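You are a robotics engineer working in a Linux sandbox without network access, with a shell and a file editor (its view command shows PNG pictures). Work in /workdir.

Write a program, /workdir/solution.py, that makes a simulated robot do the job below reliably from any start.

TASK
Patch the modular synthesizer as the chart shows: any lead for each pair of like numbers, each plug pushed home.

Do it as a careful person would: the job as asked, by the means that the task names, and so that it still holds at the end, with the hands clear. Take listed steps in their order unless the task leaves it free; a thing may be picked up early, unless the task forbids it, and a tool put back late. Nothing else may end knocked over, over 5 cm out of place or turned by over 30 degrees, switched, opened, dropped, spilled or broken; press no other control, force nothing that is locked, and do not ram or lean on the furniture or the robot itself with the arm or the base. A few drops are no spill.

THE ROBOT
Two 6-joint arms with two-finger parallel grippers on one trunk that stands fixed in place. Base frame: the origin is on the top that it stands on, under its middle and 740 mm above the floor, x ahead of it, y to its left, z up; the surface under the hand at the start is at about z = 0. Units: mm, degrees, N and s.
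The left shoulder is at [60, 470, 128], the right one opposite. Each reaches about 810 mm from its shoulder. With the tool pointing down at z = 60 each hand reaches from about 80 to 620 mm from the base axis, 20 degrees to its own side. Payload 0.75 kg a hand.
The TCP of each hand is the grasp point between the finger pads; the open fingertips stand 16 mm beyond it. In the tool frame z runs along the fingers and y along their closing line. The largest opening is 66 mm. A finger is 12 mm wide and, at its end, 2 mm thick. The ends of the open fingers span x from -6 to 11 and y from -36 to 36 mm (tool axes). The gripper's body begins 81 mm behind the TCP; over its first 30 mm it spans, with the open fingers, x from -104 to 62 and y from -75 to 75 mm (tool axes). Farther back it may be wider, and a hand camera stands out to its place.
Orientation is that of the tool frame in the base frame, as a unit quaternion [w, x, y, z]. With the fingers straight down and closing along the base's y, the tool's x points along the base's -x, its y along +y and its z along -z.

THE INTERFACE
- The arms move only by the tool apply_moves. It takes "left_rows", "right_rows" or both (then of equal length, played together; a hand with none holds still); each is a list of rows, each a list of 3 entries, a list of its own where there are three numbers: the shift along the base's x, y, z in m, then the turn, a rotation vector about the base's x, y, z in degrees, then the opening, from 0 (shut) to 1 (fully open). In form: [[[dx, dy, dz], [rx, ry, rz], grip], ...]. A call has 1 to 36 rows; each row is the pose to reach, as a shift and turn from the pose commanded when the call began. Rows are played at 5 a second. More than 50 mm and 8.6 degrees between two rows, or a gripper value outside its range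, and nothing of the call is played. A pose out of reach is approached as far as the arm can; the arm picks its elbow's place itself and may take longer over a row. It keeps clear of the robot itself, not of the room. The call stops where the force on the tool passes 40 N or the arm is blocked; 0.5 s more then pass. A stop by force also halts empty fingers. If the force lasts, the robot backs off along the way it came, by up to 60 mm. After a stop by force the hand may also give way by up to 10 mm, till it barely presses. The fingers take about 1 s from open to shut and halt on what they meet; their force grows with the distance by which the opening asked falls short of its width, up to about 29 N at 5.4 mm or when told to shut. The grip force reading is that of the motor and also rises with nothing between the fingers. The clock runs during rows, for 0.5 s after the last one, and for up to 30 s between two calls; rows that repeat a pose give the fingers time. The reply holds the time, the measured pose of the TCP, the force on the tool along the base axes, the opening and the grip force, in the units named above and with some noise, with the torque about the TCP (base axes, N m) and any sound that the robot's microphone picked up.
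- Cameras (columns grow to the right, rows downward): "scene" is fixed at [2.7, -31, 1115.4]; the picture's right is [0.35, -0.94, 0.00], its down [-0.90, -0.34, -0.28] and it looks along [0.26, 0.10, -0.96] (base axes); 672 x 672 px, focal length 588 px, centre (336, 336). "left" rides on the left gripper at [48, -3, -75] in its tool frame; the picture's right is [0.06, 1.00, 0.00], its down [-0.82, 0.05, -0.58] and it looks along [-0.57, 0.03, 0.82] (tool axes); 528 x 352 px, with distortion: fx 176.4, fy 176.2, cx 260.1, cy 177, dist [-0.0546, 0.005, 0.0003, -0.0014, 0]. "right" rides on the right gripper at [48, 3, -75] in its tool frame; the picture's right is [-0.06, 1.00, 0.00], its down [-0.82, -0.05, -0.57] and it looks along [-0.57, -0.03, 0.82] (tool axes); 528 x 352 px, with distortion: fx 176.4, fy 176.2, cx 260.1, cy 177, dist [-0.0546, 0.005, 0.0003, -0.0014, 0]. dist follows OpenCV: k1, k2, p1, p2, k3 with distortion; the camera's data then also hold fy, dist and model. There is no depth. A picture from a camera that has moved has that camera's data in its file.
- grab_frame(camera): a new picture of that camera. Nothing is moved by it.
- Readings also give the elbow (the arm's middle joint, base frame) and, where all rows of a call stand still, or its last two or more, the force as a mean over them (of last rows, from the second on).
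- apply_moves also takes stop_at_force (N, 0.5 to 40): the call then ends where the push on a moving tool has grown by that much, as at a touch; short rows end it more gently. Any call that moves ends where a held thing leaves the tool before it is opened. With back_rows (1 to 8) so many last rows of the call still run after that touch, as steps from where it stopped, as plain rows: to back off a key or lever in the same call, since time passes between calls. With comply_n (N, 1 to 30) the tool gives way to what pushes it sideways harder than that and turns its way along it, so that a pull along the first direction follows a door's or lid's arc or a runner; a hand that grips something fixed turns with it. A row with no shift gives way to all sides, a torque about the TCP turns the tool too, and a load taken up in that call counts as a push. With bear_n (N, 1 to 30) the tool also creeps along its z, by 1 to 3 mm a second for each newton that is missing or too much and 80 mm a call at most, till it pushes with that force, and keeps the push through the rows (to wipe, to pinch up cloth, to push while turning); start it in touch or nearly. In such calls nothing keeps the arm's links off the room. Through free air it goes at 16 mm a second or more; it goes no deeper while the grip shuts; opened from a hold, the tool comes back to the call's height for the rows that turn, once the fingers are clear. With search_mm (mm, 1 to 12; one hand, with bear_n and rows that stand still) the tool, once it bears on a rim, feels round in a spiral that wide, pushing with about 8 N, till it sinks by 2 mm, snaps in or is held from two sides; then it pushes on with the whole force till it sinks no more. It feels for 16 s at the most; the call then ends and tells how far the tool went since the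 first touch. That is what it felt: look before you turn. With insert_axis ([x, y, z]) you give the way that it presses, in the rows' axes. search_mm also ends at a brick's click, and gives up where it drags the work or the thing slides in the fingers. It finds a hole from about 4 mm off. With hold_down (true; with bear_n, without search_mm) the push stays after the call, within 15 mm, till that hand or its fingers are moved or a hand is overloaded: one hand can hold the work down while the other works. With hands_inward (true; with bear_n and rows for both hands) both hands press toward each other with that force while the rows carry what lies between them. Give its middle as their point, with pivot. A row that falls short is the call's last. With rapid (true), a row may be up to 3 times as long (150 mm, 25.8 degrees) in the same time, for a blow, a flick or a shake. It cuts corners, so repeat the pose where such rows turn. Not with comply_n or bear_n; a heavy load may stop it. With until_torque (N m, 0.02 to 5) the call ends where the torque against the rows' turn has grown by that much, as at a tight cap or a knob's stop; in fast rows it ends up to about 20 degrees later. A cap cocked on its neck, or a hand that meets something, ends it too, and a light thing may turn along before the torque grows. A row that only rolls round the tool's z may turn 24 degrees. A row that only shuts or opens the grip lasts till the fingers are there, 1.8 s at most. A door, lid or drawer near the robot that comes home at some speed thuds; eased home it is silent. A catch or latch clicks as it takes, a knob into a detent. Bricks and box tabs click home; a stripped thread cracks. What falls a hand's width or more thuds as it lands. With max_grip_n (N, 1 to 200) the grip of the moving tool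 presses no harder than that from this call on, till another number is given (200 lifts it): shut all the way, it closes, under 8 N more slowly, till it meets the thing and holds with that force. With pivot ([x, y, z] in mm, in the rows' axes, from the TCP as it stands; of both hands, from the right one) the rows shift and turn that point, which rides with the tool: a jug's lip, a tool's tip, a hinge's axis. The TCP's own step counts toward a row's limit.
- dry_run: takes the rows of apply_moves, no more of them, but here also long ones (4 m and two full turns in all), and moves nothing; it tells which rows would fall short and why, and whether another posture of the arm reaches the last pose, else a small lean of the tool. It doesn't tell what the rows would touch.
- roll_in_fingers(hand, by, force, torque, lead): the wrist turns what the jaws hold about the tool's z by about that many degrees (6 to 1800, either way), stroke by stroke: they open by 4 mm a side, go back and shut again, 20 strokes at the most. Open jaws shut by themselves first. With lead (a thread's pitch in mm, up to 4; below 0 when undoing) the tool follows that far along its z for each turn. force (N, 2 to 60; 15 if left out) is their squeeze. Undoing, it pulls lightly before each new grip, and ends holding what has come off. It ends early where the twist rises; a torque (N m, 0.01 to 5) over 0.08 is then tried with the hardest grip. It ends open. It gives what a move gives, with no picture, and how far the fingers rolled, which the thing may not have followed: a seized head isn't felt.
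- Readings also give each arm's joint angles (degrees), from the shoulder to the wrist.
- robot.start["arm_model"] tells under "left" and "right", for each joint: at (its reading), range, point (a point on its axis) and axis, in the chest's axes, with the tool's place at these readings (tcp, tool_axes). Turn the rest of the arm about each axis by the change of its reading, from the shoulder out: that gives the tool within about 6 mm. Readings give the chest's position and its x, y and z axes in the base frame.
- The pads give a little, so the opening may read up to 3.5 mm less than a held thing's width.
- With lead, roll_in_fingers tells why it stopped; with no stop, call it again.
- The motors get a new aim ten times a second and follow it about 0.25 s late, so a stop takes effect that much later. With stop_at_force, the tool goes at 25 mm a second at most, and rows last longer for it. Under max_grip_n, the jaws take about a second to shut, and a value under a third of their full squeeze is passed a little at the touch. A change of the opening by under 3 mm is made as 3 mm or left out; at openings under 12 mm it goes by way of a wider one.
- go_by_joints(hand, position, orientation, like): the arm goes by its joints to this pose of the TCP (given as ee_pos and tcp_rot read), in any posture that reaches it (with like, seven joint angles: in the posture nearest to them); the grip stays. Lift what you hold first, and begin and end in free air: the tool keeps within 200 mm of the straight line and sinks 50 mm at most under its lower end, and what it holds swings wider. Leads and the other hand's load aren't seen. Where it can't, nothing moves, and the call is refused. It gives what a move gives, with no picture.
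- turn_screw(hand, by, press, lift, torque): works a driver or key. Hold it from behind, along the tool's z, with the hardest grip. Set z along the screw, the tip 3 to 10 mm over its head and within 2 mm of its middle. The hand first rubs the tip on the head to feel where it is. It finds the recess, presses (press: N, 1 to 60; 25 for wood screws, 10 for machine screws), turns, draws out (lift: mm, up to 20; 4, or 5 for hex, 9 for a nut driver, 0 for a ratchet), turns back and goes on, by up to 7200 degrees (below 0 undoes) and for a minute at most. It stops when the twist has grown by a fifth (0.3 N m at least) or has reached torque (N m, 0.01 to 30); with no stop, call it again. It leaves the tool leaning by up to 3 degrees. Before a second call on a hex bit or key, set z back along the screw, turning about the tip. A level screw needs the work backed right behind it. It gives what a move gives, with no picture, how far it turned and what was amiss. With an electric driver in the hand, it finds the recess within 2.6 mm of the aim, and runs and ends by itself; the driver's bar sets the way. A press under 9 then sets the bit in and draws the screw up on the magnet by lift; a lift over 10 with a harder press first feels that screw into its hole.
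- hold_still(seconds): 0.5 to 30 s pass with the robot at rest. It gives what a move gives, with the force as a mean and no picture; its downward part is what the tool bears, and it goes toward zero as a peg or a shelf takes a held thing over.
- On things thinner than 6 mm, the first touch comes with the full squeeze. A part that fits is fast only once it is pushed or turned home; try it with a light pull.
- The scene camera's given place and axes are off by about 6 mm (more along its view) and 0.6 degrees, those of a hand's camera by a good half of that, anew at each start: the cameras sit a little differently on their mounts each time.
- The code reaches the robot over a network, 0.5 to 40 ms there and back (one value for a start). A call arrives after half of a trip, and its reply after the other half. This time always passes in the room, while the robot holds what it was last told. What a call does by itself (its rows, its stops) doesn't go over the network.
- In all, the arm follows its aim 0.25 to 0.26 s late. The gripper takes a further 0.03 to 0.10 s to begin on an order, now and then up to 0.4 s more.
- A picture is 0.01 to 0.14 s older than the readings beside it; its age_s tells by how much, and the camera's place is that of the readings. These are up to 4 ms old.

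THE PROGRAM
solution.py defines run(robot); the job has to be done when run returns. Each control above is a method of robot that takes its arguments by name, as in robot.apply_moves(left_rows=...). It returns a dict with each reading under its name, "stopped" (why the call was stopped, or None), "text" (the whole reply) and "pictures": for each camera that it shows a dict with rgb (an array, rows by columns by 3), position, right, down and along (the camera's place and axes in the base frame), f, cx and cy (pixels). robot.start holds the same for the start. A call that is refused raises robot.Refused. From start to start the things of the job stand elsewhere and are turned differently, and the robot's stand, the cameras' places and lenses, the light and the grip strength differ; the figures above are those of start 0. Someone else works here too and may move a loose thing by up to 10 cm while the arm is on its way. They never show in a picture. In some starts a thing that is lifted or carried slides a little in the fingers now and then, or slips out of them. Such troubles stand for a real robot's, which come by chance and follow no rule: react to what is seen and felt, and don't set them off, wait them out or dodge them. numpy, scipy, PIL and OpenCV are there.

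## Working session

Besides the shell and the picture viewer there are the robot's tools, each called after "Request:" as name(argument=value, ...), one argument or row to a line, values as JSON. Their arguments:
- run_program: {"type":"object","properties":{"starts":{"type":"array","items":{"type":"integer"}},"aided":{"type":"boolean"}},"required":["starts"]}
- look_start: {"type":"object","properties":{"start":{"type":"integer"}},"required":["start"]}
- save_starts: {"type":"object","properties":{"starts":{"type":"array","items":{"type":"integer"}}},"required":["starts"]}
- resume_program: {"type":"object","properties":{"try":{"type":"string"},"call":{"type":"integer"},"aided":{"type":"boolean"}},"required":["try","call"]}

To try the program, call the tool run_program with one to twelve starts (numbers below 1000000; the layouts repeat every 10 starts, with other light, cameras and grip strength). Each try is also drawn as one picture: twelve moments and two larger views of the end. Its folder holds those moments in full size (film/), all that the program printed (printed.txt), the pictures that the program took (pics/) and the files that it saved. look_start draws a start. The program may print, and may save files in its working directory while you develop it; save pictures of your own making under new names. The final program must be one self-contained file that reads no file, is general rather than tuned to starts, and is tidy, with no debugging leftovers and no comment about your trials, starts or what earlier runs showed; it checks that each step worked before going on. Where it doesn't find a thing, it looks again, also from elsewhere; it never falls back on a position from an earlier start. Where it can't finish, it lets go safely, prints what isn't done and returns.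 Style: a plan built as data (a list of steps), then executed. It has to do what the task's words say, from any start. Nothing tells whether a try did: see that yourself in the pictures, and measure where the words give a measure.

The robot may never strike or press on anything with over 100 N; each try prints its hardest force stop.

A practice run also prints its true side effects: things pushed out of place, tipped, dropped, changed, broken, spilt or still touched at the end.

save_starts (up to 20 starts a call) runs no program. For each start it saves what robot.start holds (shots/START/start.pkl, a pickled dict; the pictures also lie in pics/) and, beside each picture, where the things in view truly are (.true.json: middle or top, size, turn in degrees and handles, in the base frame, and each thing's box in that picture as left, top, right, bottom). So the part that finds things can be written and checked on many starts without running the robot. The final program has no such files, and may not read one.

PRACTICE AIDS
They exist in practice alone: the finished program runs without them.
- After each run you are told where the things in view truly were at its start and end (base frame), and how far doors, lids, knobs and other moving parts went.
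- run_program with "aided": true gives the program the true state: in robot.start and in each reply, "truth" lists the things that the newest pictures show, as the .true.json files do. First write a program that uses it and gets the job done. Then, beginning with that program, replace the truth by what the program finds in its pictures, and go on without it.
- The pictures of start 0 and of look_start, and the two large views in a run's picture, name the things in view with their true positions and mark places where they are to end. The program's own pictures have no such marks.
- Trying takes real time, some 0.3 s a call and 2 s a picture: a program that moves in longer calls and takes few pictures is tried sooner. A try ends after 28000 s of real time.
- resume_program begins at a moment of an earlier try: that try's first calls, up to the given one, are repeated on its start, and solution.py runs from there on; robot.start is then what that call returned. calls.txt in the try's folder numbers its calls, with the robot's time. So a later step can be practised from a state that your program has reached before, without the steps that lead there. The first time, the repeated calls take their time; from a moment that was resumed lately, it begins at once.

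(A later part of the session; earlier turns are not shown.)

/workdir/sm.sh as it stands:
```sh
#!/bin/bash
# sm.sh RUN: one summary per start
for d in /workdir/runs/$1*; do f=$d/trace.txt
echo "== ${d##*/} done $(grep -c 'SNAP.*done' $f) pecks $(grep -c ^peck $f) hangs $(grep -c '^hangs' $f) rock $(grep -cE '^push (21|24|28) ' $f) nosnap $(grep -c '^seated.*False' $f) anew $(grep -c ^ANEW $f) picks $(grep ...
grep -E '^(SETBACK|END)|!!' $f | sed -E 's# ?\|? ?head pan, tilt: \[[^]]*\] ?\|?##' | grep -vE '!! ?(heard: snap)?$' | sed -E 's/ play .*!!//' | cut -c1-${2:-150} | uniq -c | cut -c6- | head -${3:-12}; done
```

Request:
run_program(
  starts=[100,101,102,103,104,105,106,107,108,109],
)

```text
start 100: the program ran to its end; ended at 1559 s after 1212 calls; force stops 0; side effects: none; picture: runs/048_start100/film.png
truly, at the start (base frame, mm): red patch lead middle [206.0, 391.0, 3.0]; red plug middle [173.0, 282.0, 4.0], turned 168.0 degrees; red plug middle [206.0, 285.0, 4.0], turned 167.0 degrees; orange patch lead middle [245.0, 397.0, 2.0]; orange plug middle [247.0, 290.0, 4.0], turned 39.0 degrees; orange plug middle [277.0, 289.0, 4.0], turned -178.0 degrees; yellow patch lead middle [315.0, 416.0, 2.0]; yellow plug middle [311.0, 306.0, 4.0], turned 21.0 degrees; yellow plug middle [343.0, 310.0, 4.0], turned 36.0 degrees; green patch lead middle [374.0, 411.0, 2.0]; green plug middle [371.0, 301.0, 4.0], turned 160.0 degrees; green plug middle [404.0, 305.0, 4.0], turned 172.0 degrees; blue patch lead middle [512.0, 447.0, 2.0]; blue plug middle [474.0, 344.0, 4.0], turned 74.0 degrees; blue plug middle [507.0, 337.0, 4.0], turned 14.0 degrees; purple patch lead middle [209.0, -331.0, 2.0]
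truly, at the end (base frame, mm): red patch lead middle [299.0, 49.0, 75.0]; red plug middle [235.0, 66.0, 60.0], turned 109.0 degrees; red plug middle [247.0, 36.0, 60.0], turned -117.0 degrees; orange patch lead middle [269.0, 152.0, 87.0]; orange plug middle [197.0, 154.0, 60.0], turned -150.0 degrees; orange plug middle [222.0, 95.0, 60.0], turned -131.0 degrees; yellow patch lead middle [262.0, 108.0, 92.0]; yellow plug middle [210.0, 125.0, 60.0], turned -157.0 degrees; yellow plug middle [185.0, 80.0, 60.0], turned -122.0 degrees; green patch lead middle [316.0, -24.0, 97.0]; green plug middle [222.0, -9.0, 60.0], turned -173.0 degrees; green plug middle [309.0, -111.0, 60.0], turned -70.0 degrees; blue patch lead middle [273.0, 38.0, 100.0]; blue plug middle [198.0, 50.0, 60.0], turned -154.0 degrees; blue plug middle [235.0, -38.0, 60.0], turned -97.0 degrees; purple patch lead middle [325.0, 18.0, 89.0]

start 101: the program ran to its end; ended at 1481 s after 1099 calls; force stops 0; side effects: none; picture: runs/048_start101/film.png
truly, at the start (base frame, mm): red patch lead middle [284.0, 354.0, 0.0]; red plug middle [252.0, 249.0, 3.0], turned 145.0 degrees; red plug middle [285.0, 244.0, 3.0], turned 15.0 degrees; orange patch lead middle [352.0, 374.0, 0.0]; orange plug middle [327.0, 266.0, 3.0], turned 10.0 degrees; orange plug middle [360.0, 264.0, 3.0], turned 25.0 degrees; yellow patch lead middle [398.0, 331.0, 0.0]; yellow plug middle [390.0, 221.0, 3.0], turned 19.0 degrees; yellow plug middle [423.0, 223.0, 3.0], turned 34.0 degrees; green patch lead middle [485.0, 343.0, 0.0]; green plug middle [462.0, 235.0, 3.0], turned 155.0 degrees; green plug middle [495.0, 233.0, 3.0], turned 158.0 degrees; blue patch lead middle [601.0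, 336.0, 0.0]; blue plug middle [573.0, 230.0, 3.0], turned 80.0 degrees; blue plug middle [605.0, 226.0, 3.0], turned 19.0 degrees; purple patch lead middle [261.0, -398.0, 2.0]
truly, at the end (base frame, mm): red patch lead middle [334.0, 12.0, 86.0]; red plug middle [275.0, 40.0, 58.0], turned 169.0 degrees; red plug middle [267.0, 9.0, 58.0], turned -152.0 degrees; orange patch lead middle [356.0, 88.0, 86.0]; orange plug middle [302.0, 132.0, 58.0], turned 168.0 degrees; orange plug middle [284.0, 71.0, 58.0], turned -146.0 degrees; yellow patch lead middle [325.0, 59.0, 94.0]; yellow plug middle [293.0, 102.0, 58.0], turned 160.0 degrees; yellow plug middle [246.0, 82.0, 59.0], turned -134.0 degrees; green patch lead middle [261.0, -107.0, 99.0]; green plug middle [202.0, -72.0, 58.0], turned 157.0 degrees; green plug middle [193.0, -103.0, 58.0], turned -143.0 degrees; blue patch lead middle [259.0, -20.0, 112.0]; blue plug middle [255.0, 113.0, 58.0], turned 163.0 degrees; blue plug middle [184.0, -134.0, 58.0], turned -151.0 degrees; purple patch lead middle [317.0, -51.0, 87.0]

start 102: the program ran to its end; ended at 1636 s after 1191 calls; force stops 0; side effects: none; picture: runs/048_start102/film.png
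truly, at the start (base frame, mm): red patch lead middle [214.0, 218.0, 1.0]; red plug middle [186.0, 123.0, 4.0], turned 67.0 degrees; red plug middle [215.0, 107.0, 4.0], turned 116.0 degrees; orange patch lead middle [249.0, 351.0, 1.0]; orange plug middle [233.0, 242.0, 4.0], turned 6.0 degrees; orange plug middle [266.0, 242.0, 4.0], turned 38.0 degrees; yellow patch lead middle [328.0, 351.0, 1.0]; yellow plug middle [324.0, 241.0, 4.0], turned 21.0 degrees; yellow plug middle [357.0, 245.0, 4.0], turned 36.0 degrees; green patch lead middle [397.0, 396.0, 1.0]; green plug middle [400.0, 286.0, 4.0], turned 169.0 degrees; green plug middle [433.0, 292.0, 4.0], turned 172.0 degrees; blue patch lead middle [514.0, 391.0, 1.0]; blue plug middle [518.0, 282.0, 4.0], turned 96.0 degrees; blue plug middle [550.0, 288.0, 4.0], turned 36.0 degrees; purple patch lead middle [266.0, -293.0, 1.0]
truly, at the end (base frame, mm): red patch lead middle [378.0, 75.0, 84.0]; red plug middle [325.0, 60.0, 60.0], turned -158.0 degrees; red plug middle [327.0, 28.0, 60.0], turned -101.0 degrees; orange patch lead middle [397.0, -22.0, 93.0]; orange plug middle [330.0, -4.0, 60.0], turned 179.0 degrees; orange plug middle [333.0, -36.0, 60.0], turned -141.0 degrees; yellow patch lead middle [385.0, 131.0, 92.0]; yellow plug middle [317.0, 156.0, 60.0], turned -178.0 degrees; yellow plug middle [322.0, 92.0, 60.0], turned -133.0 degrees; green patch lead middle [365.0, 97.0, 98.0]; green plug middle [319.0, 124.0, 60.0], turned -179.0 degrees; green plug middle [282.0, 89.0, 60.0], turned -109.0 degrees; blue patch lead middle [363.0, -79.0, 101.0]; blue plug middle [295.0, -71.0, 60.0], turned 173.0 degrees; blue plug middle [298.0, -103.0, 60.0], turned -117.0 degrees; purple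 patch lead middle [402.0, -78.0, 91.0]

start 103: the program ran to its end; ended at 1496 s after 1152 calls; force stops 0; side effects: none; picture: runs/048_start103/film.png
truly, at the start (base frame, mm): red patch lead middle [153.0, 302.0, 2.0]; red plug middle [82.0, 218.0, 5.0], turned 121.0 degrees; red plug middle [110.0, 201.0, 5.0], turned -9.0 degrees; orange patch lead middle [278.0, 376.0, 2.0]; orange plug middle [273.0, 266.0, 5.0], turned 21.0 degrees; orange plug middle [306.0, 269.0, 5.0], turned 35.0 degrees; yellow patch lead middle [373.0, 409.0, 2.0]; yellow plug middle [348.0, 301.0, 5.0], turned 11.0 degrees; yellow plug middle [381.0, 299.0, 5.0], turned 25.0 degrees; green patch lead middle [435.0, 364.0, 2.0]; green plug middle [422.0, 255.0, 5.0], turned 161.0 degrees; green plug middle [455.0, 256.0, 5.0], turned 163.0 degrees; blue patch lead middle [523.0, 398.0, 2.0]; blue plug middle [489.0, 293.0, 5.0], turned 77.0 degrees; blue plug middle [522.0, 288.0, 5.0], turned 17.0 degrees; purple patch lead middle [105.0, -288.0, 2.0]
truly, at the end (base frame, mm): red patch lead middle [336.0, 40.0, 93.0]; red plug middle [280.0, 80.0, 61.0], turned 158.0 degrees; red plug middle [270.0, 50.0, 61.0], turned -176.0 degrees; orange patch lead middle [317.0, -4.0, 82.0]; orange plug middle [259.0, 19.0, 61.0], turned 165.0 degrees; orange plug middle [249.0, -11.0, 61.0], turned -130.0 degrees; yellow patch lead middle [281.0, -40.0, 91.0]; yellow plug middle [222.0, 33.0, 61.0], turned 153.0 degrees; yellow plug middle [217.0, -101.0, 61.0], turned -143.0 degrees; green patch lead middle [261.0, -54.0, 101.0]; green plug middle [200.0, -28.0, 61.0], turned 152.0 degrees; green plug middle [190.0, -58.0, 61.0], turned -131.0 degrees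; blue patch lead middle [315.0, 107.0, 107.0]; blue plug middle [274.0, 184.0, 61.0], turned 175.0 degrees; blue plug middle [232.0, 63.0, 61.0], turned -136.0 degrees; purple patch lead middle [283.0, -57.0, 77.0]

start 104: the program ran to its end; ended at 1465 s after 1084 calls; force stops 0; side effects: none; picture: runs/048_start104/film.png
truly, at the start (base frame, mm): red patch lead middle [177.0, 304.0, 1.0]; red plug middle [109.0, 218.0, 2.0], turned 164.0 degrees; red plug middle [134.0, 209.0, 1.0], turned 164.0 degrees; orange patch lead middle [245.0, 349.0, -1.0]; orange plug middle [257.0, 249.0, 1.0], turned -5.0 degrees; orange plug middle [294.0, 243.0, 1.0], turned 32.0 degrees; yellow patch lead middle [366.0, 347.0, -1.0]; yellow plug middle [353.0, 239.0, 1.0], turned 175.0 degrees; yellow plug middle [384.0, 239.0, 1.0], turned 10.0 degrees; green patch lead middle [397.0, 392.0, -1.0]; green plug middle [410.0, 288.0, 1.0], turned -33.0 degrees; green plug middle [446.0, 288.0, 1.0], turned -169.0 degrees; blue patch lead middle [561.0, 351.0, -2.0]; blue plug middle [536.0, 244.0, 1.0], turned 81.0 degrees; blue plug middle [569.0, 241.0, 1.0], turned 21.0 degrees; purple patch lead middle [193.0, -331.0, -2.0]
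truly, at the end (base frame, mm): red patch lead middle [334.0, 18.0, 76.0]; red plug middle [284.0, 51.0, 57.0], turned -8.0 degrees; red plug middle [279.0, 19.0, 57.0], turned -71.0 degrees; orange patch lead middle [260.0, 79.0, 138.0]; orange plug middle [263.0, 153.0, 57.0], turned -10.0 degrees; orange plug middle [239.0, 27.0, 57.0], turned 77.0 degrees; yellow patch lead middle [362.0, 107.0, 86.0]; yellow plug middle [302.0, 145.0, 57.0], turned 167.0 degrees; yellow plug middle [291.0, 82.0, 57.0], turned -116.0 degrees; green patch lead middle [273.0, -9.0, 106.0]; green plug middle [257.0, 121.0, 57.0], turned 170.0 degrees; green plug middle [210.0, -130.0, 57.0], turned -126.0 degrees; blue patch lead middle [301.0, -1.0, 96.0]; blue plug middle [245.0, 58.0, 57.0], turned 169.0 degrees; blue plug middle [227.0, -36.0, 57.0], turned -142.0 degrees; purple patch lead middle [334.0, -39.0, 85.0]

start 105: the program ran to its end; ended at 1700 s after 1230 calls; force stops 1, the hardest at 40 N; side effects: none; picture: runs/048_start105/film.png
truly, at the start (base frame, mm): red patch lead middle [275.0, 324.0, -5.0]; red plug middle [205.0, 239.0, -3.0], turned -32.0 degrees; red plug middle [234.0, 222.0, -3.0], turned -32.0 degrees; orange patch lead middle [295.0, 316.0, -1.0]; orange plug middle [301.0, 205.0, -3.0], turned 3.0 degrees; orange plug middle [337.0, 223.0, -3.0], turned 30.0 degrees; yellow patch lead middle [438.0, 326.0, -4.0]; yellow plug middle [369.0, 236.0, -3.0], turned 149.0 degrees; yellow plug middle [402.0, 225.0, -3.0], turned 148.0 degrees; green patch lead middle [473.0, 342.0, 0.0]; green plug middle [441.0, 237.0, -3.0], turned 178.0 degrees; green plug middle [476.0, 233.0, -3.0], turned 176.0 degrees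; blue patch lead middle [506.0, 346.0, -4.0]; blue plug middle [506.0, 239.0, -3.0], turned 14.0 degrees; blue plug middle [547.0, 240.0, -3.0], turned 13.0 degrees; purple patch lead middle [189.0, -370.0, -5.0]
truly, at the end (base frame, mm): red patch lead middle [319.0, 37.0, 79.0]; red plug middle [255.0, 30.0, 53.0], turned -161.0 degrees; red plug middle [262.0, -1.0, 53.0], turned -106.0 degrees; orange patch lead middle [300.0, 115.0, 78.0]; orange plug middle [249.0, 62.0, 53.0], turned 154.0 degrees; orange plug middle [236.0, 124.0, 53.0], turned 16.0 degrees; yellow patch lead middle [291.0, 70.0, 87.0]; yellow plug middle [243.0, 93.0, 53.0], turned -175.0 degrees; yellow plug middle [210.0, 54.0, 53.0], turned -102.0 degrees; green patch lead middle [310.0, -123.0, 100.0]; green plug middle [248.0, -135.0, 53.0], turned -7.0 degrees; green plug middle [241.0, -103.0, 53.0], turned 155.0 degrees; blue patch lead middle [240.0, -37.0, 119.0]; blue plug middle [204.0, 85.0, 53.0], turned 16.0 degrees; blue plug middle [254.0, -166.0, 53.0], turned 83.0 degrees; purple patch lead middle [333.0, -45.0, 72.0]

start 106: the program ran to its end; ended at 1581 s after 1105 calls; force stops 5, the hardest at 51 N; side effects: none; picture: runs/048_start106/film.png
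truly, at the start (base frame, mm): red patch lead middle [136.0, 235.0, -2.0]; red plug middle [103.0, 130.0, 1.0], turned 144.0 degrees; red plug middle [136.0, 125.0, 1.0], turned 14.0 degrees; orange patch lead middle [284.0, 380.0, -2.0]; orange plug middle [247.0, 276.0, 1.0], turned 4.0 degrees; orange plug middle [279.0, 270.0, 1.0], turned 18.0 degrees; yellow patch lead middle [340.0, 403.0, -2.0]; yellow plug middle [322.0, 294.0, 1.0], turned 14.0 degrees; yellow plug middle [355.0, 294.0, 1.0], turned 29.0 degrees; green patch lead middle [399.0, 391.0, -2.0]; green plug middle [389.0, 281.0, 1.0], turned 161.0 degrees; green plug middle [422.0, 283.0, 1.0], turned 165.0 degrees; blue patch lead middle [466.0, 437.0, -2.0]; blue plug middle [470.0, 327.0, 1.0], turned 97.0 degrees; blue plug middle [503.0, 333.0, 1.0], turned 36.0 degrees; purple patch lead middle [187.0, -247.0, -2.0]
truly, at the end (base frame, mm): red patch lead middle [365.0, 75.0, 85.0]; red plug middle [301.0, 90.0, 57.0], turned -177.0 degrees; red plug middle [300.0, 58.0, 57.0], turned -143.0 degrees; orange patch lead middle [284.0, 380.0, -2.0]; orange plug middle [247.0, 276.0, 1.0], turned 3.0 degrees; orange plug middle [283.0, 270.0, 1.0], turned 6.0 degrees; yellow patch lead middle [364.0, 18.0, 87.0]; yellow plug middle [300.0, 26.0, 56.0], turned 178.0 degrees; yellow plug middle [300.0, -6.0, 56.0], turned -102.0 degrees; green patch lead middle [366.0, 160.0, 86.0]; green plug middle [301.0, 186.0, 56.0], turned 173.0 degrees; green plug middle [301.0, 122.0, 57.0], turned -107.0 degrees; blue patch lead middle [340.0, -23.0, 94.0]; blue plug middle [260.0, 26.0, 56.0], turned 168.0 degrees; blue plug middle [299.0, -102.0, 56.0], turned -111.0 degrees; purple patch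 lead middle [366.0, -54.0, 89.0]
Giving up: an arm was held up.
Not done: the lead between jack 2 of row 2 and jack 10 of row 2.

start 107: the program ran to its end; ended at 1317 s after 1002 calls; force stops 0; side effects: none; picture: runs/048_start107/film.png
truly, at the start (base frame, mm): red patch lead middle [218.0, 350.0, -1.0]; red plug middle [154.0, 256.0, 1.0], turned 151.0 degrees; red plug middle [187.0, 249.0, 1.0], turned 150.0 degrees; orange patch lead middle [261.0, 328.0, -1.0]; orange plug middle [260.0, 216.0, 1.0], turned -178.0 degrees; orange plug middle [290.0, 225.0, 1.0], turned -171.0 degrees; yellow patch lead middle [364.0, 360.0, -1.0]; yellow plug middle [357.0, 249.0, 1.0], turned -178.0 degrees; yellow plug middle [386.0, 255.0, 1.0], turned -176.0 degrees; green patch lead middle [409.0, 360.0, 0.0]; green plug middle [424.0, 254.0, 1.0], turned -167.0 degrees; green plug middle [455.0, 257.0, 1.0], turned -163.0 degrees; blue patch lead middle [568.0, 382.0, -2.0]; blue plug middle [500.0, 295.0, 1.0], turned 56.0 degrees; blue plug middle [529.0, 279.0, 1.0], turned -4.0 degrees; purple patch lead middle [218.0, -327.0, -2.0]
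truly, at the end (base frame, mm): red patch lead middle [389.0, 29.0, 82.0]; red plug middle [326.0, 22.0, 57.0], turned -177.0 degrees; red plug middle [332.0, -9.0, 57.0], turned -90.0 degrees; orange patch lead middle [403.0, -54.0, 81.0]; orange plug middle [338.0, -40.0, 57.0], turned -2.0 degrees; orange plug middle [344.0, -72.0, 57.0], turned 105.0 degrees; yellow patch lead middle [361.0, 65.0, 92.0]; yellow plug middle [314.0, 85.0, 57.0], turned -174.0 degrees; yellow plug middle [281.0, 46.0, 57.0], turned -89.0 degrees; green patch lead middle [377.0, -113.0, 98.0]; green plug middle [317.0, -142.0, 57.0], turned 57.0 degrees; green plug middle [310.0, -111.0, 57.0], turned 5.0 degrees; blue patch lead middle [359.0, -16.0, 93.0]; blue plug middle [287.0, 15.0, 57.0], turned -173.0 degrees; blue plug middle [305.0, -79.0, 57.0], turned -106.0 degrees; purple patch lead middle [417.0, -110.0, 84.0]

start 108: the program ran to its end; ended at 1816 s after 1310 calls; force stops 0; side effects: none; picture: runs/048_start108/film.png
truly, at the start (base frame, mm): red patch lead middle [213.0, 331.0, -6.0]; red plug middle [138.0, 251.0, -3.0], turned 118.0 degrees; red plug middle [165.0, 232.0, -3.0], turned -12.0 degrees; orange patch lead middle [362.0, 405.0, -6.0]; orange plug middle [317.0, 304.0, -3.0], turned -1.0 degrees; orange plug middle [349.0, 296.0, -3.0], turned 14.0 degrees; yellow patch lead middle [416.0, 390.0, -6.0]; yellow plug middle [389.0, 284.0, -3.0], turned 9.0 degrees; yellow plug middle [422.0, 281.0, -3.0], turned 24.0 degrees; green patch lead middle [497.0, 271.0, -6.0]; green plug middle [414.0, 198.0, -3.0], turned 119.0 degrees; green plug middle [439.0, 177.0, -3.0], turned 122.0 degrees; blue patch lead middle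 [603.0, 383.0, -6.0]; blue plug middle [585.0, 274.0, -3.0], turned 85.0 degrees; blue plug middle [618.0, 274.0, -3.0], turned 25.0 degrees; purple patch lead middle [100.0, -256.0, -6.0]
truly, at the end (base frame, mm): red patch lead middle [332.0, 64.0, 80.0]; red plug middle [271.0, 89.0, 53.0], turned 169.0 degrees; red plug middle [266.0, 58.0, 53.0], turned -150.0 degrees; orange patch lead middle [345.0, 147.0, 83.0]; orange plug middle [285.0, 184.0, 53.0], turned 167.0 degrees; orange plug middle [275.0, 121.0, 53.0], turned -136.0 degrees; yellow patch lead middle [318.0, 117.0, 89.0]; yellow plug middle [280.0, 153.0, 53.0], turned 171.0 degrees; yellow plug middle [236.0, 127.0, 53.0], turned -116.0 degrees; green patch lead middle [289.0, 39.0, 90.0]; green plug middle [231.0, 95.0, 53.0], turned 176.0 degrees; green plug middle [217.0, 0.0, 53.0], turned -158.0 degrees; blue patch lead middle [300.0, 121.0, 94.0]; blue plug middle [245.0, 190.0, 53.0], turned 172.0 degrees; blue plug middle [226.0, 63.0, 53.0], turned -143.0 degrees; purple patch lead middle [323.0, 2.0, 81.0]

start 109: the program ran to its end; ended at 1612 s after 1213 calls; force stops 0; side effects: none; picture: runs/048_start109/film.png
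truly, at the start (base frame, mm): red patch lead middle [183.0, 334.0, -6.0]; red plug middle [125.0, 241.0, -3.0], turned 130.0 degrees; red plug middle [155.0, 227.0, -3.0], turned 0.0 degrees; orange patch lead middle [252.0, 367.0, -6.0]; orange plug middle [208.0, 266.0, -3.0], turned 0.0 degrees; orange plug middle [240.0, 257.0, -3.0], turned 16.0 degrees; yellow patch lead middle [406.0, 332.0, -6.0]; yellow plug middle [370.0, 228.0, -3.0], turned 4.0 degrees; yellow plug middle [402.0, 222.0, -3.0], turned 20.0 degrees; green patch lead middle [464.0, 347.0, -6.0]; green plug middle [438.0, 240.0, -3.0], turned 153.0 degrees; green plug middle [471.0, 237.0, -3.0], turned 156.0 degrees; blue patch lead middle [543.0, 391.0, -6.0]; blue plug middle [519.0, 283.0, -3.0], turned 82.0 degrees; blue plug middle [552.0, 281.0, -3.0], turned 22.0 degrees; purple patch lead middle [85.0, -233.0, -6.0]
truly, at the end (base frame, mm): red patch lead middle [393.0, 23.0, 80.0]; red plug middle [331.0, 47.0, 52.0], turned 174.0 degrees; red plug middle [326.0, 15.0, 52.0], turned -158.0 degrees; orange patch lead middle [382.0, -46.0, 79.0]; orange plug middle [321.0, -16.0, 52.0], turned 173.0 degrees; orange plug middle [316.0, -48.0, 52.0], turned -153.0 degrees; yellow patch lead middle [375.0, 67.0, 89.0]; yellow plug middle [340.0, 110.0, 53.0], turned 159.0 degrees; yellow plug middle [296.0, 85.0, 52.0], turned -139.0 degrees; green patch lead middle [334.0, -107.0, 96.0]; green plug middle [272.0, -74.0, 52.0], turned 167.0 degrees; green plug middle [267.0, -105.0, 52.0], turned -146.0 degrees; blue patch lead middle [350.0, -3.0, 90.0]; blue plug middle [291.0, 53.0, 52.0], turned 171.0 degrees; blue plug middle [277.0, -42.0, 52.0], turned -139.0 degrees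; purple patch lead middle [371.0, -82.0, 83.0]
```

```bash
cd /workdir && ./sm.sh 048 190 24; grep -h '^alone' runs/048*/trace.txt | sort -k2 -n | tail -4
```

```text
== 048_start100 done 10 pecks 29 hangs 13 rock 24 nosnap 1 anew 1 picks 10 noway 0
 1 SETBACK plug_second 4 a plug does not find its jack
 1   #746 right hand out of reach, approached as far as the arm can: row 7 (row 7: the arm would meet the robot's body; short by 6.0 mm and 1.0 degrees)
 1   #749 right hand out of reach, approached as far as the arm can: row 1 (row 1: the arm would meet the robot's body; short by 4.0 mm and 0.0 degrees)
== 048_start101 done 10 pecks 21 hangs 13 rock 25 nosnap 0 anew 0 picks 10 noway 0
== 048_start102 done 10 pecks 24 hangs 14 rock 24 nosnap 0 anew 0 picks 11 noway 0
 1   #1101 stopped in row 2 (right hand): the held thing left the tool; the commanded pose is now the measured one
== 048_start103 done 10 pecks 30 hangs 12 rock 27 nosnap 0 anew 1 picks 10 noway 0
 1   #315 right hand out of reach, approached as far as the arm can: row 2 (row 2: the arm would meet the robot's body; short by 6.0 mm and 1.0 degrees)
== 048_start104 done 10 pecks 20 hangs 10 rock 24 nosnap 0 anew 0 picks 10 noway 0
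== 048_start105 done 10 pecks 23 hangs 14 rock 28 nosnap 0 anew 0 picks 12 noway 0
 2   #567 stopped in row 4 (left hand): the force on the tool passed its limit at 40 N (the readings are from after the stop); the commanded pose is now the measured one
 1 SETBACK check_holds 5 an arm was held up
 1   #569 heard: thud
== 048_start106 done 9 pecks 18 hangs 10 rock 27 nosnap 0 anew 0 picks 9 noway 0
 1   #998 stopped in row 20 (left hand): the force on the tool passed its limit at 43 N (the readings are from after the stop); the commanded pose is now the measured one
 1 SETBACK take_lead 9 an arm was held up
 1   #1012 stopped in row 20 (left hand): the force on the tool passed its limit at 47 N (the readings are from after the stop); the commanded pose is now the measured one
 1 SETBACK take_lead 9 an arm was held up
 1   #1070 stopped in row 20 (left hand): the force on the tool passed its limit at 51 N (the readings are from after the stop); the commanded pose is now the measured one
 1 SETBACK take_lead 9 an arm was held up
 1   #1084 stopped in row 19 (left hand): the force on the tool passed its limit at 50 N (the readings are from after the stop); the commanded pose is now the measured one
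 1 SETBACK take_lead 9 an arm was held up
 1   #1098 stopped in row 19 (left hand): the force on the tool passed its limit at 49 N (the readings are from after the stop); the commanded pose is now the measured one
 1 SETBACK take_lead 9 an arm was held up
== 048_start107 done 10 pecks 21 hangs 11 rock 23 nosnap 0 anew 0 picks 10 noway 0
== 048_start108 done 10 pecks 22 hangs 19 rock 25 nosnap 0 anew 0 picks 11 noway 0
 1 SETBACK take_other_end 9 no plug is seen hanging still
== 048_start109 done 10 pecks 24 hangs 10 rock 23 nosnap 0 anew 0 picks 13 noway 0
 1   #1087 heard: thud
alone 0.15
alone 0.15
alone 0.15
alone 0.23
```

```bash
cd /workdir && sed -n '/#985 /,/#1014 /p' runs/048_start106/trace.txt | cut -c1-150; grep -E '^plugs|^pick|^free|MOVED' runs/048_start106/trace.txt | cut -c1-130 | head -70; grep calib runs/048_start106/trace.txt | tail -1
```

```text
  #985 play right t=1348.9 at [450.8, -378.3, 157.3, 9.9, 19.5, -0.2] F [-4.36, -0.83, -1.52] w 65.5 [-0.55, -0.03, -0.14, 0.47, -0.28, -0.8]
  #985 play left t=1348.9 at [261.1, 302.0, 231.3, 0.1, 0.1, -0.2] F [0.85, 0.09, -2.63] w 65.9 [0.73, -0.38, -0.36, 0.05, 0.01, 0.72]
  #986 pic 239 right search
plugs
  #987 play left t=1353.1 at [519.8, 395.8, 150.1, -9.9, 25.1, 0.3] F [-4.58, 0.23, -0.79] w 65.9 [-0.97, 0.55, -0.4, 0.92, 0.01, -1.52]
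  #987 play right t=1353.1 at [260.8, -301.8, 231.9, 0.0, 0.4, 0.2] F [0.37, -0.66, -3.03] w 65.5 [0.56, -0.2, -0.4, 0.17, 0.12, 0.63]
  #988 pic 240 left search
plugs
  #989 play right t=1357.7 at [518.0, -398.9, 149.1, 9.7, 25.0, -0.1] F [-4.57, -0.52, -1.11] w 65.5 [-0.5, 0.84, -0.95, 0.53, 0.13, -1.01]
  #989 play left t=1357.7 at [261.5, 302.5, 231.1, 0.1, 0.1, -0.3] F [0.94, 0.43, -2.09] w 65.9 [0.99, -0.31, -0.45, -0.11, 0.14, 0.92]
  #990 pic 241 right search
plugs
  #991 play left t=1361.7 at [168.9, 89.8, 189.6, -45.2, -0.2, 0.5] F [-1.71, 4.42, -2.03] w 65.9 [-0.14, 0.34, -0.2, 0.23, -0.27, -0.38]
  #991 play right t=1361.7 at [260.7, -299.7, 231.1, 0.4, 0.3, 0.2] F [1.22, -0.47, -1.82] w 65.5 [0.21, -0.46, -0.33, 0.14, 0.27, 0.63]
  #992 pic 242 left search
plugs [243.64, 282.42, 0.78] [279.29, 280.45, 0.67]
  #994 play left t=1367.9 at [247.4, 309.6, 33.0, 80.3, -37.8, -0.1] F [0.69, -0.98, 2.13] w 65.9 [-0.66, 0.63, 0.22, -0.11, 0.36, -0.29]
  #995 pic 243 left pick
pick None None [243.64, 282.42, 0.52] [80.37, -38.0, 0.0]
  #996 play left t=1373.0 at [171.2, 91.5, 190.0, -45.1, -0.2, 0.5] F [-1.8, 5.0, -1.2] w 65.9 [0.58, 0.74, -0.56, -0.1, -0.0, 0.05]
  #998 play left t=1377.7 at [232.5, 220.2, 87.4, 53.3, -36.8, -5.5] F [-3.9, -0.9, 6.5] w 65.9 [-23.02, 4.6, 10.8, 8.52, -8.97, -4.83] !! stopped in 
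SETBACK take_lead 9 an arm was held up
  #1000 play left t=1378.6 at [232.0, 220.2, 88.2, 53.5, -36.6, -5.2] F [-3.1, -2.7, 4.97] w 65.9 [-0.18, 0.24, 0.04, 0.29, -0.0, -0.8]
  #1001 play right t=1379.6 at [261.1, -299.9, 228.8, 0.3, 0.1, -0.0] F [1.3, 1.0, 2.2] w 65.5 [0.05, -0.26, -0.21, 0.04, 0.13, 0.0]
  #1002 play left t=1380.5 at [231.8, 220.1, 88.1, 53.5, -36.6, -5.2] F [-2.2, -3.8, 4.6] w 65.9 [-0.05, -0.01, -0.0, 0.02, 0.02, -0.1]
  #1003 play left t=1384.4 at [174.0, 96.6, 186.2, -43.9, 0.7, 0.6] F [0.4, 0.4, -1.1] w 65.9 [0.53, 1.0, -2.7, 0.42, 1.74, -1.25]
  #1004 play right t=1385.3 at [261.4, -299.5, 226.5, 0.3, -0.2, -0.2] F [-1.0, 0.5, 2.5] w 65.5 [-0.02, -0.3, -0.17, -0.01, 0.16, 0.0]
SNAP 1004 recovered
  #1005 play left t=1389.0 at [167.1, 90.0, 190.1, -45.2, 0.1, 0.2] F [-1.36, 4.6, -2.12] w 65.9 [-0.34, 0.7, -0.57, 0.14, 0.08, -0.58]
  #1005 play right t=1389.0 at [260.5, -300.1, 226.1, -0.1, -0.5, -0.5] F [0.06, -0.52, -2.21] w 65.5 [0.18, -1.1, -0.73, 0.13, 0.24, 0.23]
  #1006 pic 244 left search
plugs [243.77, 282.14, 0.77] [279.54, 279.63, 0.65]
  #1008 play left t=1395.2 at [249.6, 309.4, 32.5, 79.9, -37.5, 0.3] F [0.85, -0.23, 2.21] w 65.9 [-0.81, 0.12, 0.91, 0.63, 0.21, -1.01]
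  #1009 pic 245 left pick
pick None None [243.77, 282.14, 0.52] [80.22, -38.0, 0.0]
  #1010 play left t=1400.3 at [168.5, 91.9, 191.3, -45.0, -0.4, -0.2] F [-1.3, 5.2, -2.3] w 65.9 [0.78, 0.73, -0.39, -0.71, -0.32, 0.15]
  #1012 play left t=1405.0 at [234.3, 220.8, 87.1, 52.9, -36.8, -5.4] F [-4.4, -1.2, 6.5] w 65.9 [-22.53, 4.42, 10.9, 8.57, -9.23, -4.46] !! stopped i
SETBACK take_lead 9 an arm was held up
  #1014 play left t=1406.0 at [234.0, 220.7, 87.9, 53.2, -36.7, -5.1] F [-2.3, -2.12, 5.3] w 65.9 [-0.12, 0.14, 0.08, 0.2, -0.08, -0.7]
plugs [132.5, 127.78, 0.75] [99.85, 132.94, 0.62] [276.47, 275.66, 0.77] [243.71, 280.99, 0.62]
pick 0.40 [98.61, 134.6, 0.52] [132.5, 127.78, 0.52] [81.22, -38.0, 0.0]
free [0, 1, 2, 3, 4, 5, 6, 7, 8, 10, 11, 12, 13, 14, 15, 16, 17, 18, 19] [-0.01, -0.43, 0.0]
plugs [279.73, 275.58, 0.67]
pick 0.33 [316.72, 300.0, 0.52] [279.73, 275.58, 0.52] [84.37, -38.0, 0.0]
free [0, 1, 2, 3, 4, 5, 6, 7, 8, 10, 11, 12, 13, 14, 15, 16, 17, 18, 19] [0.11, -0.39, -0.0]
plugs [279.63, 275.39, 0.7] [244.19, 281.24, 0.54]
pick None None [279.63, 275.39, 0.52] [83.59, -38.0, 0.0]
pick None None [244.19, 281.24, 0.52] [78.8, -38.0, 0.0]
plugs [154.12, -139.86, 0.83] [187.24, -134.57, 0.82]
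pick 0.82 [153.49, -140.7, 0.52] [154.12, -139.86, 0.52] [-81.84, -38.0, 0.0]
free [0, 1, 2, 3, 4, 6, 7, 8, 10, 11, 12, 13, 14, 15, 16, 17, 18, 19] [0.79, -0.78, -0.0]
plugs
plugs [242.28, 281.57, 0.7] [277.73, 275.42, 0.78] [384.19, 287.8, 0.54]
pick None None [242.28, 281.57, 0.52] [79.93, -38.0, 0.0]
pick None None [277.73, 275.42, 0.52] [82.9, -38.0, 0.0]
pick 0.74 [383.01, 286.75, 0.52] [384.19, 287.8, 0.52] [93.98, -38.0, 0.0]
free [0, 1, 2, 3, 4, 5, 6, 10, 11, 12, 13, 14, 15, 16, 17, 18, 19] [0.44, -0.85, 0.0]
plugs [242.55, 281.29, 0.68] [278.01, 275.27, 0.75]
pick None None [242.55, 281.29, 0.52] [80.11, -38.0, 0.0]
pick None None [278.01, 275.27, 0.52] [82.72, -38.0, 0.0]
plugs [368.19, -223.89, 0.77] [313.64, -244.47, 0.56] [403.9, -220.62, 0.76]
pick 0.83 [365.03, -225.27, 0.52] [368.19, -223.89, 0.52] [-91.85, -38.0, 0.0]
free [1, 4, 6, 10, 11, 12, 13, 14, 15, 16, 17, 18, 19] [0.69, -0.55, 0.0]
plugs
plugs [465.04, 333.63, 0.81] [497.06, 339.85, 0.77]
pick 0.78 [463.85, 333.49, 0.52] [465.04, 333.63, 0.52] [99.98, -38.0, 0.0]
free [3, 4, 6, 10, 11, 12, 13, 14, 15, 16, 17, 18, 19] [0.56, -0.91, 0.0]
plugs
plugs [472.61, -238.75, 0.72]
pick 0.80 [469.55, -239.8, 0.52] [472.61, -238.75, 0.52] [-95.17, -38.0, 0.0]
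free [4, 6, 10, 11, 12, 13, 14, 16, 17, 18, 19] [0.69, -0.53, 0.0]
plugs
plugs
plugs [524.5, -230.33, 0.61]
pick 0.77 [519.3, -233.88, 0.52] [524.5, -230.33, 0.52] [-88.76, -38.0, 0.0]
free [1, 3, 4, 6, 10, 11, 12, 13, 14, 16] [0.45, -0.29, -0.0]
plugs
plugs
plugs
plugs [244.39, 287.01, 0.64] [278.99, 276.34, 0.75]
pick None None [244.39, 287.01, 0.52] [80.15, -38.0, 0.0]
pick None None [278.99, 276.34, 0.52] [82.8, -38.0, 0.0]
plugs [331.52, -246.92, 0.65]
pick 0.52 [323.08, -242.14, 0.52] [331.52, -246.92, 0.52] [-24.74, -38.0, 0.0]
free [1, 6, 10, 11, 12, 14] [0.13, 0.08, -0.0]
plugs
plugs [279.48, 276.08, 0.7] [244.05, 281.89, 0.51]
pick None None [279.48, 276.08, 0.52] [83.84, -38.0, 0.0]
pick None None [244.05, 281.89, 0.52] [80.37, -38.0, 0.0]
plugs
plugs [242.42, 281.31, 0.72] [277.72, 275.23, 0.8]
pick None None [242.42, 281.31, 0.52] [80.05, -38.0, 0.0]
pick None None [277.72, 275.23, 0.52] [82.57, -38.0, 0.0]
plugs
plugs
plugs
plugs
plugs
plugs
plugs
plugs [243.64, 282.42, 0.78] [279.29, 280.45, 0.67]
pick None None [243.64, 282.42, 0.52] [80.37, -38.0, 0.0]
plugs [243.77, 282.14, 0.77] [279.54, 279.63, 0.65]
pick None None [243.77, 282.14, 0.52] [80.22, -38.0, 0.0]
plugs [243.85, 282.22, 0.81] [279.57, 280.02, 0.73]
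pick None None [243.85, 282.22, 0.52] [80.39, -38.0, 0.0]
pick None None [279.57, 280.02, 0.52] [82.46, -38.0, 0.0]
plugs
plugs [279.28, 275.0, 0.68]
calib 9 0.62 [282.12, 48.04, 47.52]
```

```bash
cd /workdir && sed -n '/#535 /,/#590 /p' runs/048_start105/trace.txt | grep -v 'pic .* watch' | cut -c1-150
```

```text
  #535 play right t=719.6 at [268.9, -298.6, 158.1, 9.9, -0.3, -0.3] F [0.38, 0.71, 1.77] w 65.9 [-0.61, 0.21, 0.41, -0.01, -0.12, -0.81]
  #535 play left t=719.6 at [259.2, 301.7, 230.2, 0.1, 0.0, 0.1] F [-0.23, 0.21, -2.57] w 65.9 [0.27, -0.3, -0.64, 0.03, -0.04, 0.22]
  #536 pic 135 right search
plugs [270.93, -260.08, 0.76] [290.68, -268.1, 0.78]
  #538 play right t=724.6 at [268.0, -290.4, 28.3, -97.3, -37.9, 0.0] F [1.07, 0.61, 1.47] w 65.9 [0.22, 0.34, 0.33, -0.03, 0.01, 0.23]
  #539 pic 136 right pick
pick 0.76 [270.58, -260.11, -3.6] [270.93, -260.08, -3.59] [-97.06, -38.0, 0.0]
  #541 play right t=726.4 at [269.0, -270.1, 21.5, -97.6, -38.1, 0.0] F [-2.93, -1.75, 1.26] w 21.5 [0.2, 0.9, -0.44, 0.34, -0.27, -0.61]
  #542 play right t=728.1 at [268.5, -269.4, 9.6, -97.2, -38.1, -0.3] F [1.12, -0.16, 2.6] w 21.5 [0.13, 0.43, 0.59, 0.44, -0.46, -0.48]
  #543 play right t=729.1 at [268.4, -269.8, 8.3, -97.2, -37.9, -0.4] F [-1.1, 0.4, 2.8] w 21.5 [0.03, 0.69, 0.06, 0.09, 0.06, 0.0]
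  #544 play right t=730.0 at [268.1, -269.8, 7.2, -97.5, -37.9, -0.6] F [-2.5, -2.2, 8.2] w 21.5 [-0.05, 0.73, -0.06, -0.38, 0.09, 0.1]
down right t=730.0 at [268.1, -269.8, 7.2, -97.5, -37.9, -0.6] F [-2.5, -2.2, 8.2] w 21.5 [-0.37, -1.17, 1.17]
  #545 play right t=731.0 at [269.7, -270.8, 7.0, -97.8, -37.6, -0.5] F [1.9, -0.6, -0.4] w 8.9 [0.11, 0.02, 0.13, 0.29, 0.31, -0.4]
shut 8.90
  #546 play right t=735.5 at [268.7, -299.3, 158.4, 9.7, 0.1, -0.3] F [1.8, 2.2, 0.9] w 8.9 [0.12, -0.21, -0.04, 0.12, 0.21, -0.55]
  #547 play right t=738.9 at [311.0, -389.3, 446.7, 10.2, 29.2, -0.2] F [-1.81, -1.53, -4.95] w 8.9 [0.14, 0.29, -0.71, -0.13, -0.1, -0.08]
  #548 play right t=743.2 at [135.3, -99.3, 456.5, 60.2, 35.1, -0.2] F [0.3, -3.7, -5.0] w 8.9 [-0.15, 0.54, -0.23, 0.19, -0.25, 0.35]
  #548 play left t=743.2 at [108.6, 47.8, 214.9, -59.6, 52.5, -0.1] F [1.4, -1.8, 2.3] w 65.9 [0.29, 0.27, 1.02, -1.02, -0.57, 0.88]
  #549 play left t=746.5 at [177.4, -70.4, 197.5, -60.5, 66.2, 0.4] F [-0.72, 4.59, 0.29] w 0.0 [-0.08, 0.7, -1.01, 1.86, 0.2, -1.41]
  #550 play left t=750.9 at [139.5, -7.8, 200.3, -60.0, 66.3, -0.3] F [0.0, -4.9, 0.5] w 0.0 [0.15, -0.67, 0.67, 0.28, 0.07, -0.35]
  #551 play left t=752.6 at [139.5, -5.6, 219.9, -60.0, 52.6, 0.1] F [-0.52, 3.25, -2.25] w 65.9 [-0.21, 0.45, -1.03, 0.3, 0.4, -0.64]
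  #555 play left t=755.0 at [202.0, 28.2, 240.8, -59.8, 53.2, 0.1] F [0.75, -4.86, 0.79] w 65.9 [-0.13, -0.35, 1.25, -0.34, -0.94, 0.4]
hanging 0.64 0.70 0.67
hangs [5.82, -7.68, 7.95] [0.5, 1.21] 0.48 0.65 
alone 0.08
  #559 play left t=763.2 at [148.6, -23.8, 163.8, -59.9, 53.2, 19.7] F [0.3, 5.5, 0.0] w 65.9 [0.21, 0.31, -0.58, -0.22, 0.24, -0.66]
  #560 play left t=764.6 at [166.1, -55.2, 168.4, -60.3, 53.6, 20.1] F [-0.42, 5.3, -0.68] w 65.9 [-0.16, 0.63, -0.34, 0.11, 0.09, 0.08]
settle [-0.18, -0.76, 1.11]
  #561 play left t=765.5 at [166.8, -54.6, 168.5, -60.1, 53.6, 20.2] F [0.1, 1.0, 0.8] w 9.6 [0.01, 0.02, -0.0, 0.0, -0.21, 0.0]
shut 9.60
SNAP 561 one
  #562 play right t=767.2 at [174.8, -80.9, 329.7, 49.3, 44.4, 0.9] F [0.0, 13.3, 9.7] w 9.2 [-1.12, 0.06, 1.55, 0.43, 0.72, 0.37]
  #562 play left t=767.2 at [171.9, 78.6, 292.1, -49.9, 39.1, 2.4] F [-0.4, -11.6, -11.1] w 9.2 [-1.43, -2.73, -1.48, -0.03, -0.06, 0.6]
  #563 play left t=769.0 at [279.1, 61.3, 228.9, -32.0, 50.7, -0.1] F [-1.74, -9.88, -10.44] w 9.2 [-1.64, 1.46, -0.22, 0.44, 0.45, 0.21]
  #563 play right t=769.0 at [243.1, -39.9, 236.3, 41.3, 51.8, 0.5] F [1.79, 12.69, 15.14] w 9.2 [-0.67, 0.22, 2.11, 0.69, 0.6, 0.37]
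  #564 pic 143 left show_hold
  #565 play left t=770.4 at [285.2, 53.7, 228.0, -36.2, 57.3, 2.3] F [2.52, -26.67, -20.19] w 9.2 [-0.05, -3.48, -0.08, -0.42, 0.88, 1.27]
  #565 play right t=770.4 at [235.9, -43.8, 230.1, 36.2, 51.9, 1.5] F [3.11, 15.96, 22.72] w 9.2 [0.48, 1.33, 1.55, 0.11, 1.48, 0.88]
  #566 pic 144 left show_hold
  #567 play left t=771.7 at [249.7, 63.5, 235.8, -29.7, 54.8, 2.4] F [2.91, -26.62, -30.84] w 9.2 [1.28, -2.58, -0.86, 1.62, 0.68, 0.15] !! stopped in
  #567 play right t=771.7 at [224.1, -47.5, 217.3, 43.1, 50.8, -1.0] F [-0.03, 19.4, 23.56] w 0.0 [-0.61, -0.77, 0.68, 2.73, -1.98, -2.95] !! stopped 
SETBACK check_holds 5 an arm was held up
  #569 play left t=772.6 at [249.7, 63.3, 235.1, -29.9, 54.8, 2.5] F [-0.49, -0.98, 1.27] w 9.2 [0.04, -0.04, -0.08, 0.02, 0.18, 0.1] !! heard: thud
  #570 play right t=773.6 at [224.1, -47.0, 218.3, 43.2, 50.9, -1.0] F [0.71, -0.2, -2.07] w 0.0 [-0.03, 0.0, 0.1, 0.1, 0.01, 0.0]
  #571 play right t=774.5 at [223.9, -46.0, 220.1, 43.3, 51.2, -1.0] F [0.5, -0.8, -2.6] w 21.8 [-0.09, 0.0, 0.21, 0.23, -0.03, -0.1]
SNAP 571 recovered
  #572 play left t=780.3 at [137.1, 98.5, 445.9, -60.5, 34.0, 1.0] F [0.9, 4.3, -6.9] w 9.2 [0.15, 1.0, -2.8, 0.08, 0.71, 0.75]
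  #572 play right t=780.3 at [106.9, -45.4, 222.5, 60.0, 53.6, 0.6] F [0.4, 0.2, 1.8] w 21.8 [0.09, 0.68, 1.53, -0.54, -0.31, 0.63]
  #573 play right t=783.6 at [175.9, 71.5, 198.8, 60.3, 66.1, 0.3] F [-0.46, -4.84, -0.52] w 0.0 [-0.25, 0.67, -0.6, 0.69, 0.19, -0.96]
  #574 play right t=788.1 at [141.5, 6.2, 199.8, 60.0, 66.3, 0.0] F [1.2, 4.9, 0.2] w 0.0 [0.44, -0.46, 0.27, 0.8, 0.2, -0.46]
  #575 play right t=789.8 at [138.9, 5.7, 221.7, 60.0, 52.8, -0.3] F [-0.11, -4.1, -1.45] w 65.5 [-0.42, 0.5, -0.83, 0.54, 0.02, -0.68]
  #579 play right t=792.3 at [201.1, -27.1, 237.5, 60.1, 53.1, -0.1] F [0.55, 4.64, 0.48] w 65.5 [-0.14, -0.63, 0.97, -0.37, -0.36, 0.44]
hanging 0.15 0.51 0.62
hangs [10.55, 48.79, 0.16] [1.52, -13.67] 1.86 0.38 
alone 0.06
  #583 play left t=798.9 at [130.4, 65.1, 445.5, -60.2, 34.8, 0.2] F [0.1, 5.4, -6.5] w 9.2 [0.32, 0.63, -0.5, -0.18, -0.08, 0.61]
  #584 play right t=802.5 at [177.1, 69.7, 198.4, 60.0, 66.0, 0.3] F [-0.64, -5.02, -0.49] w 0.0 [-0.14, 0.86, -0.91, 0.59, 0.09, -1.06]
  #585 play right t=806.9 at [140.4, 8.0, 199.2, 59.9, 65.9, -0.1] F [0.9, 5.8, -0.4] w 0.0 [0.25, -0.82, 0.89, -0.62, 0.08, 0.94]
  #586 play right t=808.7 at [137.0, 2.2, 254.2, 59.8, 53.1, -0.2] F [-0.28, -0.2, -2.68] w 65.9 [-0.53, -0.47, -0.73, 0.91, -0.15, -1.14]
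  #590 play right t=811.0 at [200.1, -30.7, 264.8, 59.9, 53.1, 0.2] F [0.27, 4.55, 1.04] w 65.9 [0.05, -0.77, 0.56, -0.07, 0.22, -0.16]
```

```bash
cd /workdir && python3 dev/dv.py 048_start106 f 2 1.3 242 243 26 45 && cp v/m.png v/a.png; python3 dev/dv.py 048_start105 f 2 1.3 137 140 143 144; cat dev/scenes.py; ls runs/048_start106/pics | grep scene | head -30 | tr '\n' ' '; ls runs/048_start105/pics | grep scene.png | head -30 | tr '\n' ' '
```

```text
import sys,glob,cv2,numpy as np,os
run=sys.argv[1]; fs=sorted(glob.glob(f'runs/{run}/pics/*scene.png'),key=lambda f:int(os.path.basename(f).split('_')[0]))
ids=[int(i) for i in sys.argv[4:]] or range(len(fs)); cols=int(sys.argv[2]); sc=float(sys.argv[3])
ims=[]
for i in ids:
    im=cv2.imread(fs[i]); im=cv2.resize(im,None,fx=sc,fy=sc,interpolation=cv2.INTER_AREA); cv2.putText(im,f'{i}:'+os.path.basename(fs[i])[:-10],(4,16),0,.5,(0,255,255)); ims.append(im)
while len(ims)%cols: ims.append(ims[0]*0)
cv2.imwrite('v/m.png',np.vstack([np.hstack(ims[i:i+cols]) for i in range(0,len(ims),cols)])); print(len(fs))
000_scene.json 000_scene.png 1007_scene.json 1007_scene.png 1055_scene.json 1055_scene.png 1069_scene.json 1069_scene.png 1128_scene.json 1128_scene.png 1142_scene.json 1142_scene.png 1156_scene.json 1156_scene.png 186_scene.json 186_scene.png 282_scene.json 282_scene.png 385_scene.json 385_scene.png 494_scene.json 494_scene.png 605_scene.json 605_scene.png 700_scene.json 700_scene.png 799_scene.json 799_scene.png 900_scene.json 900_scene.png 000_scene.png 1041_scene.png 1125_scene.png 1195_scene.png 1286_scene.png 173_scene.png 278_scene.png 396_scene.png 490_scene.png 580_scene.png 617_scene.png 713_scene.png 812_scene.png 909_scene.png 
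```

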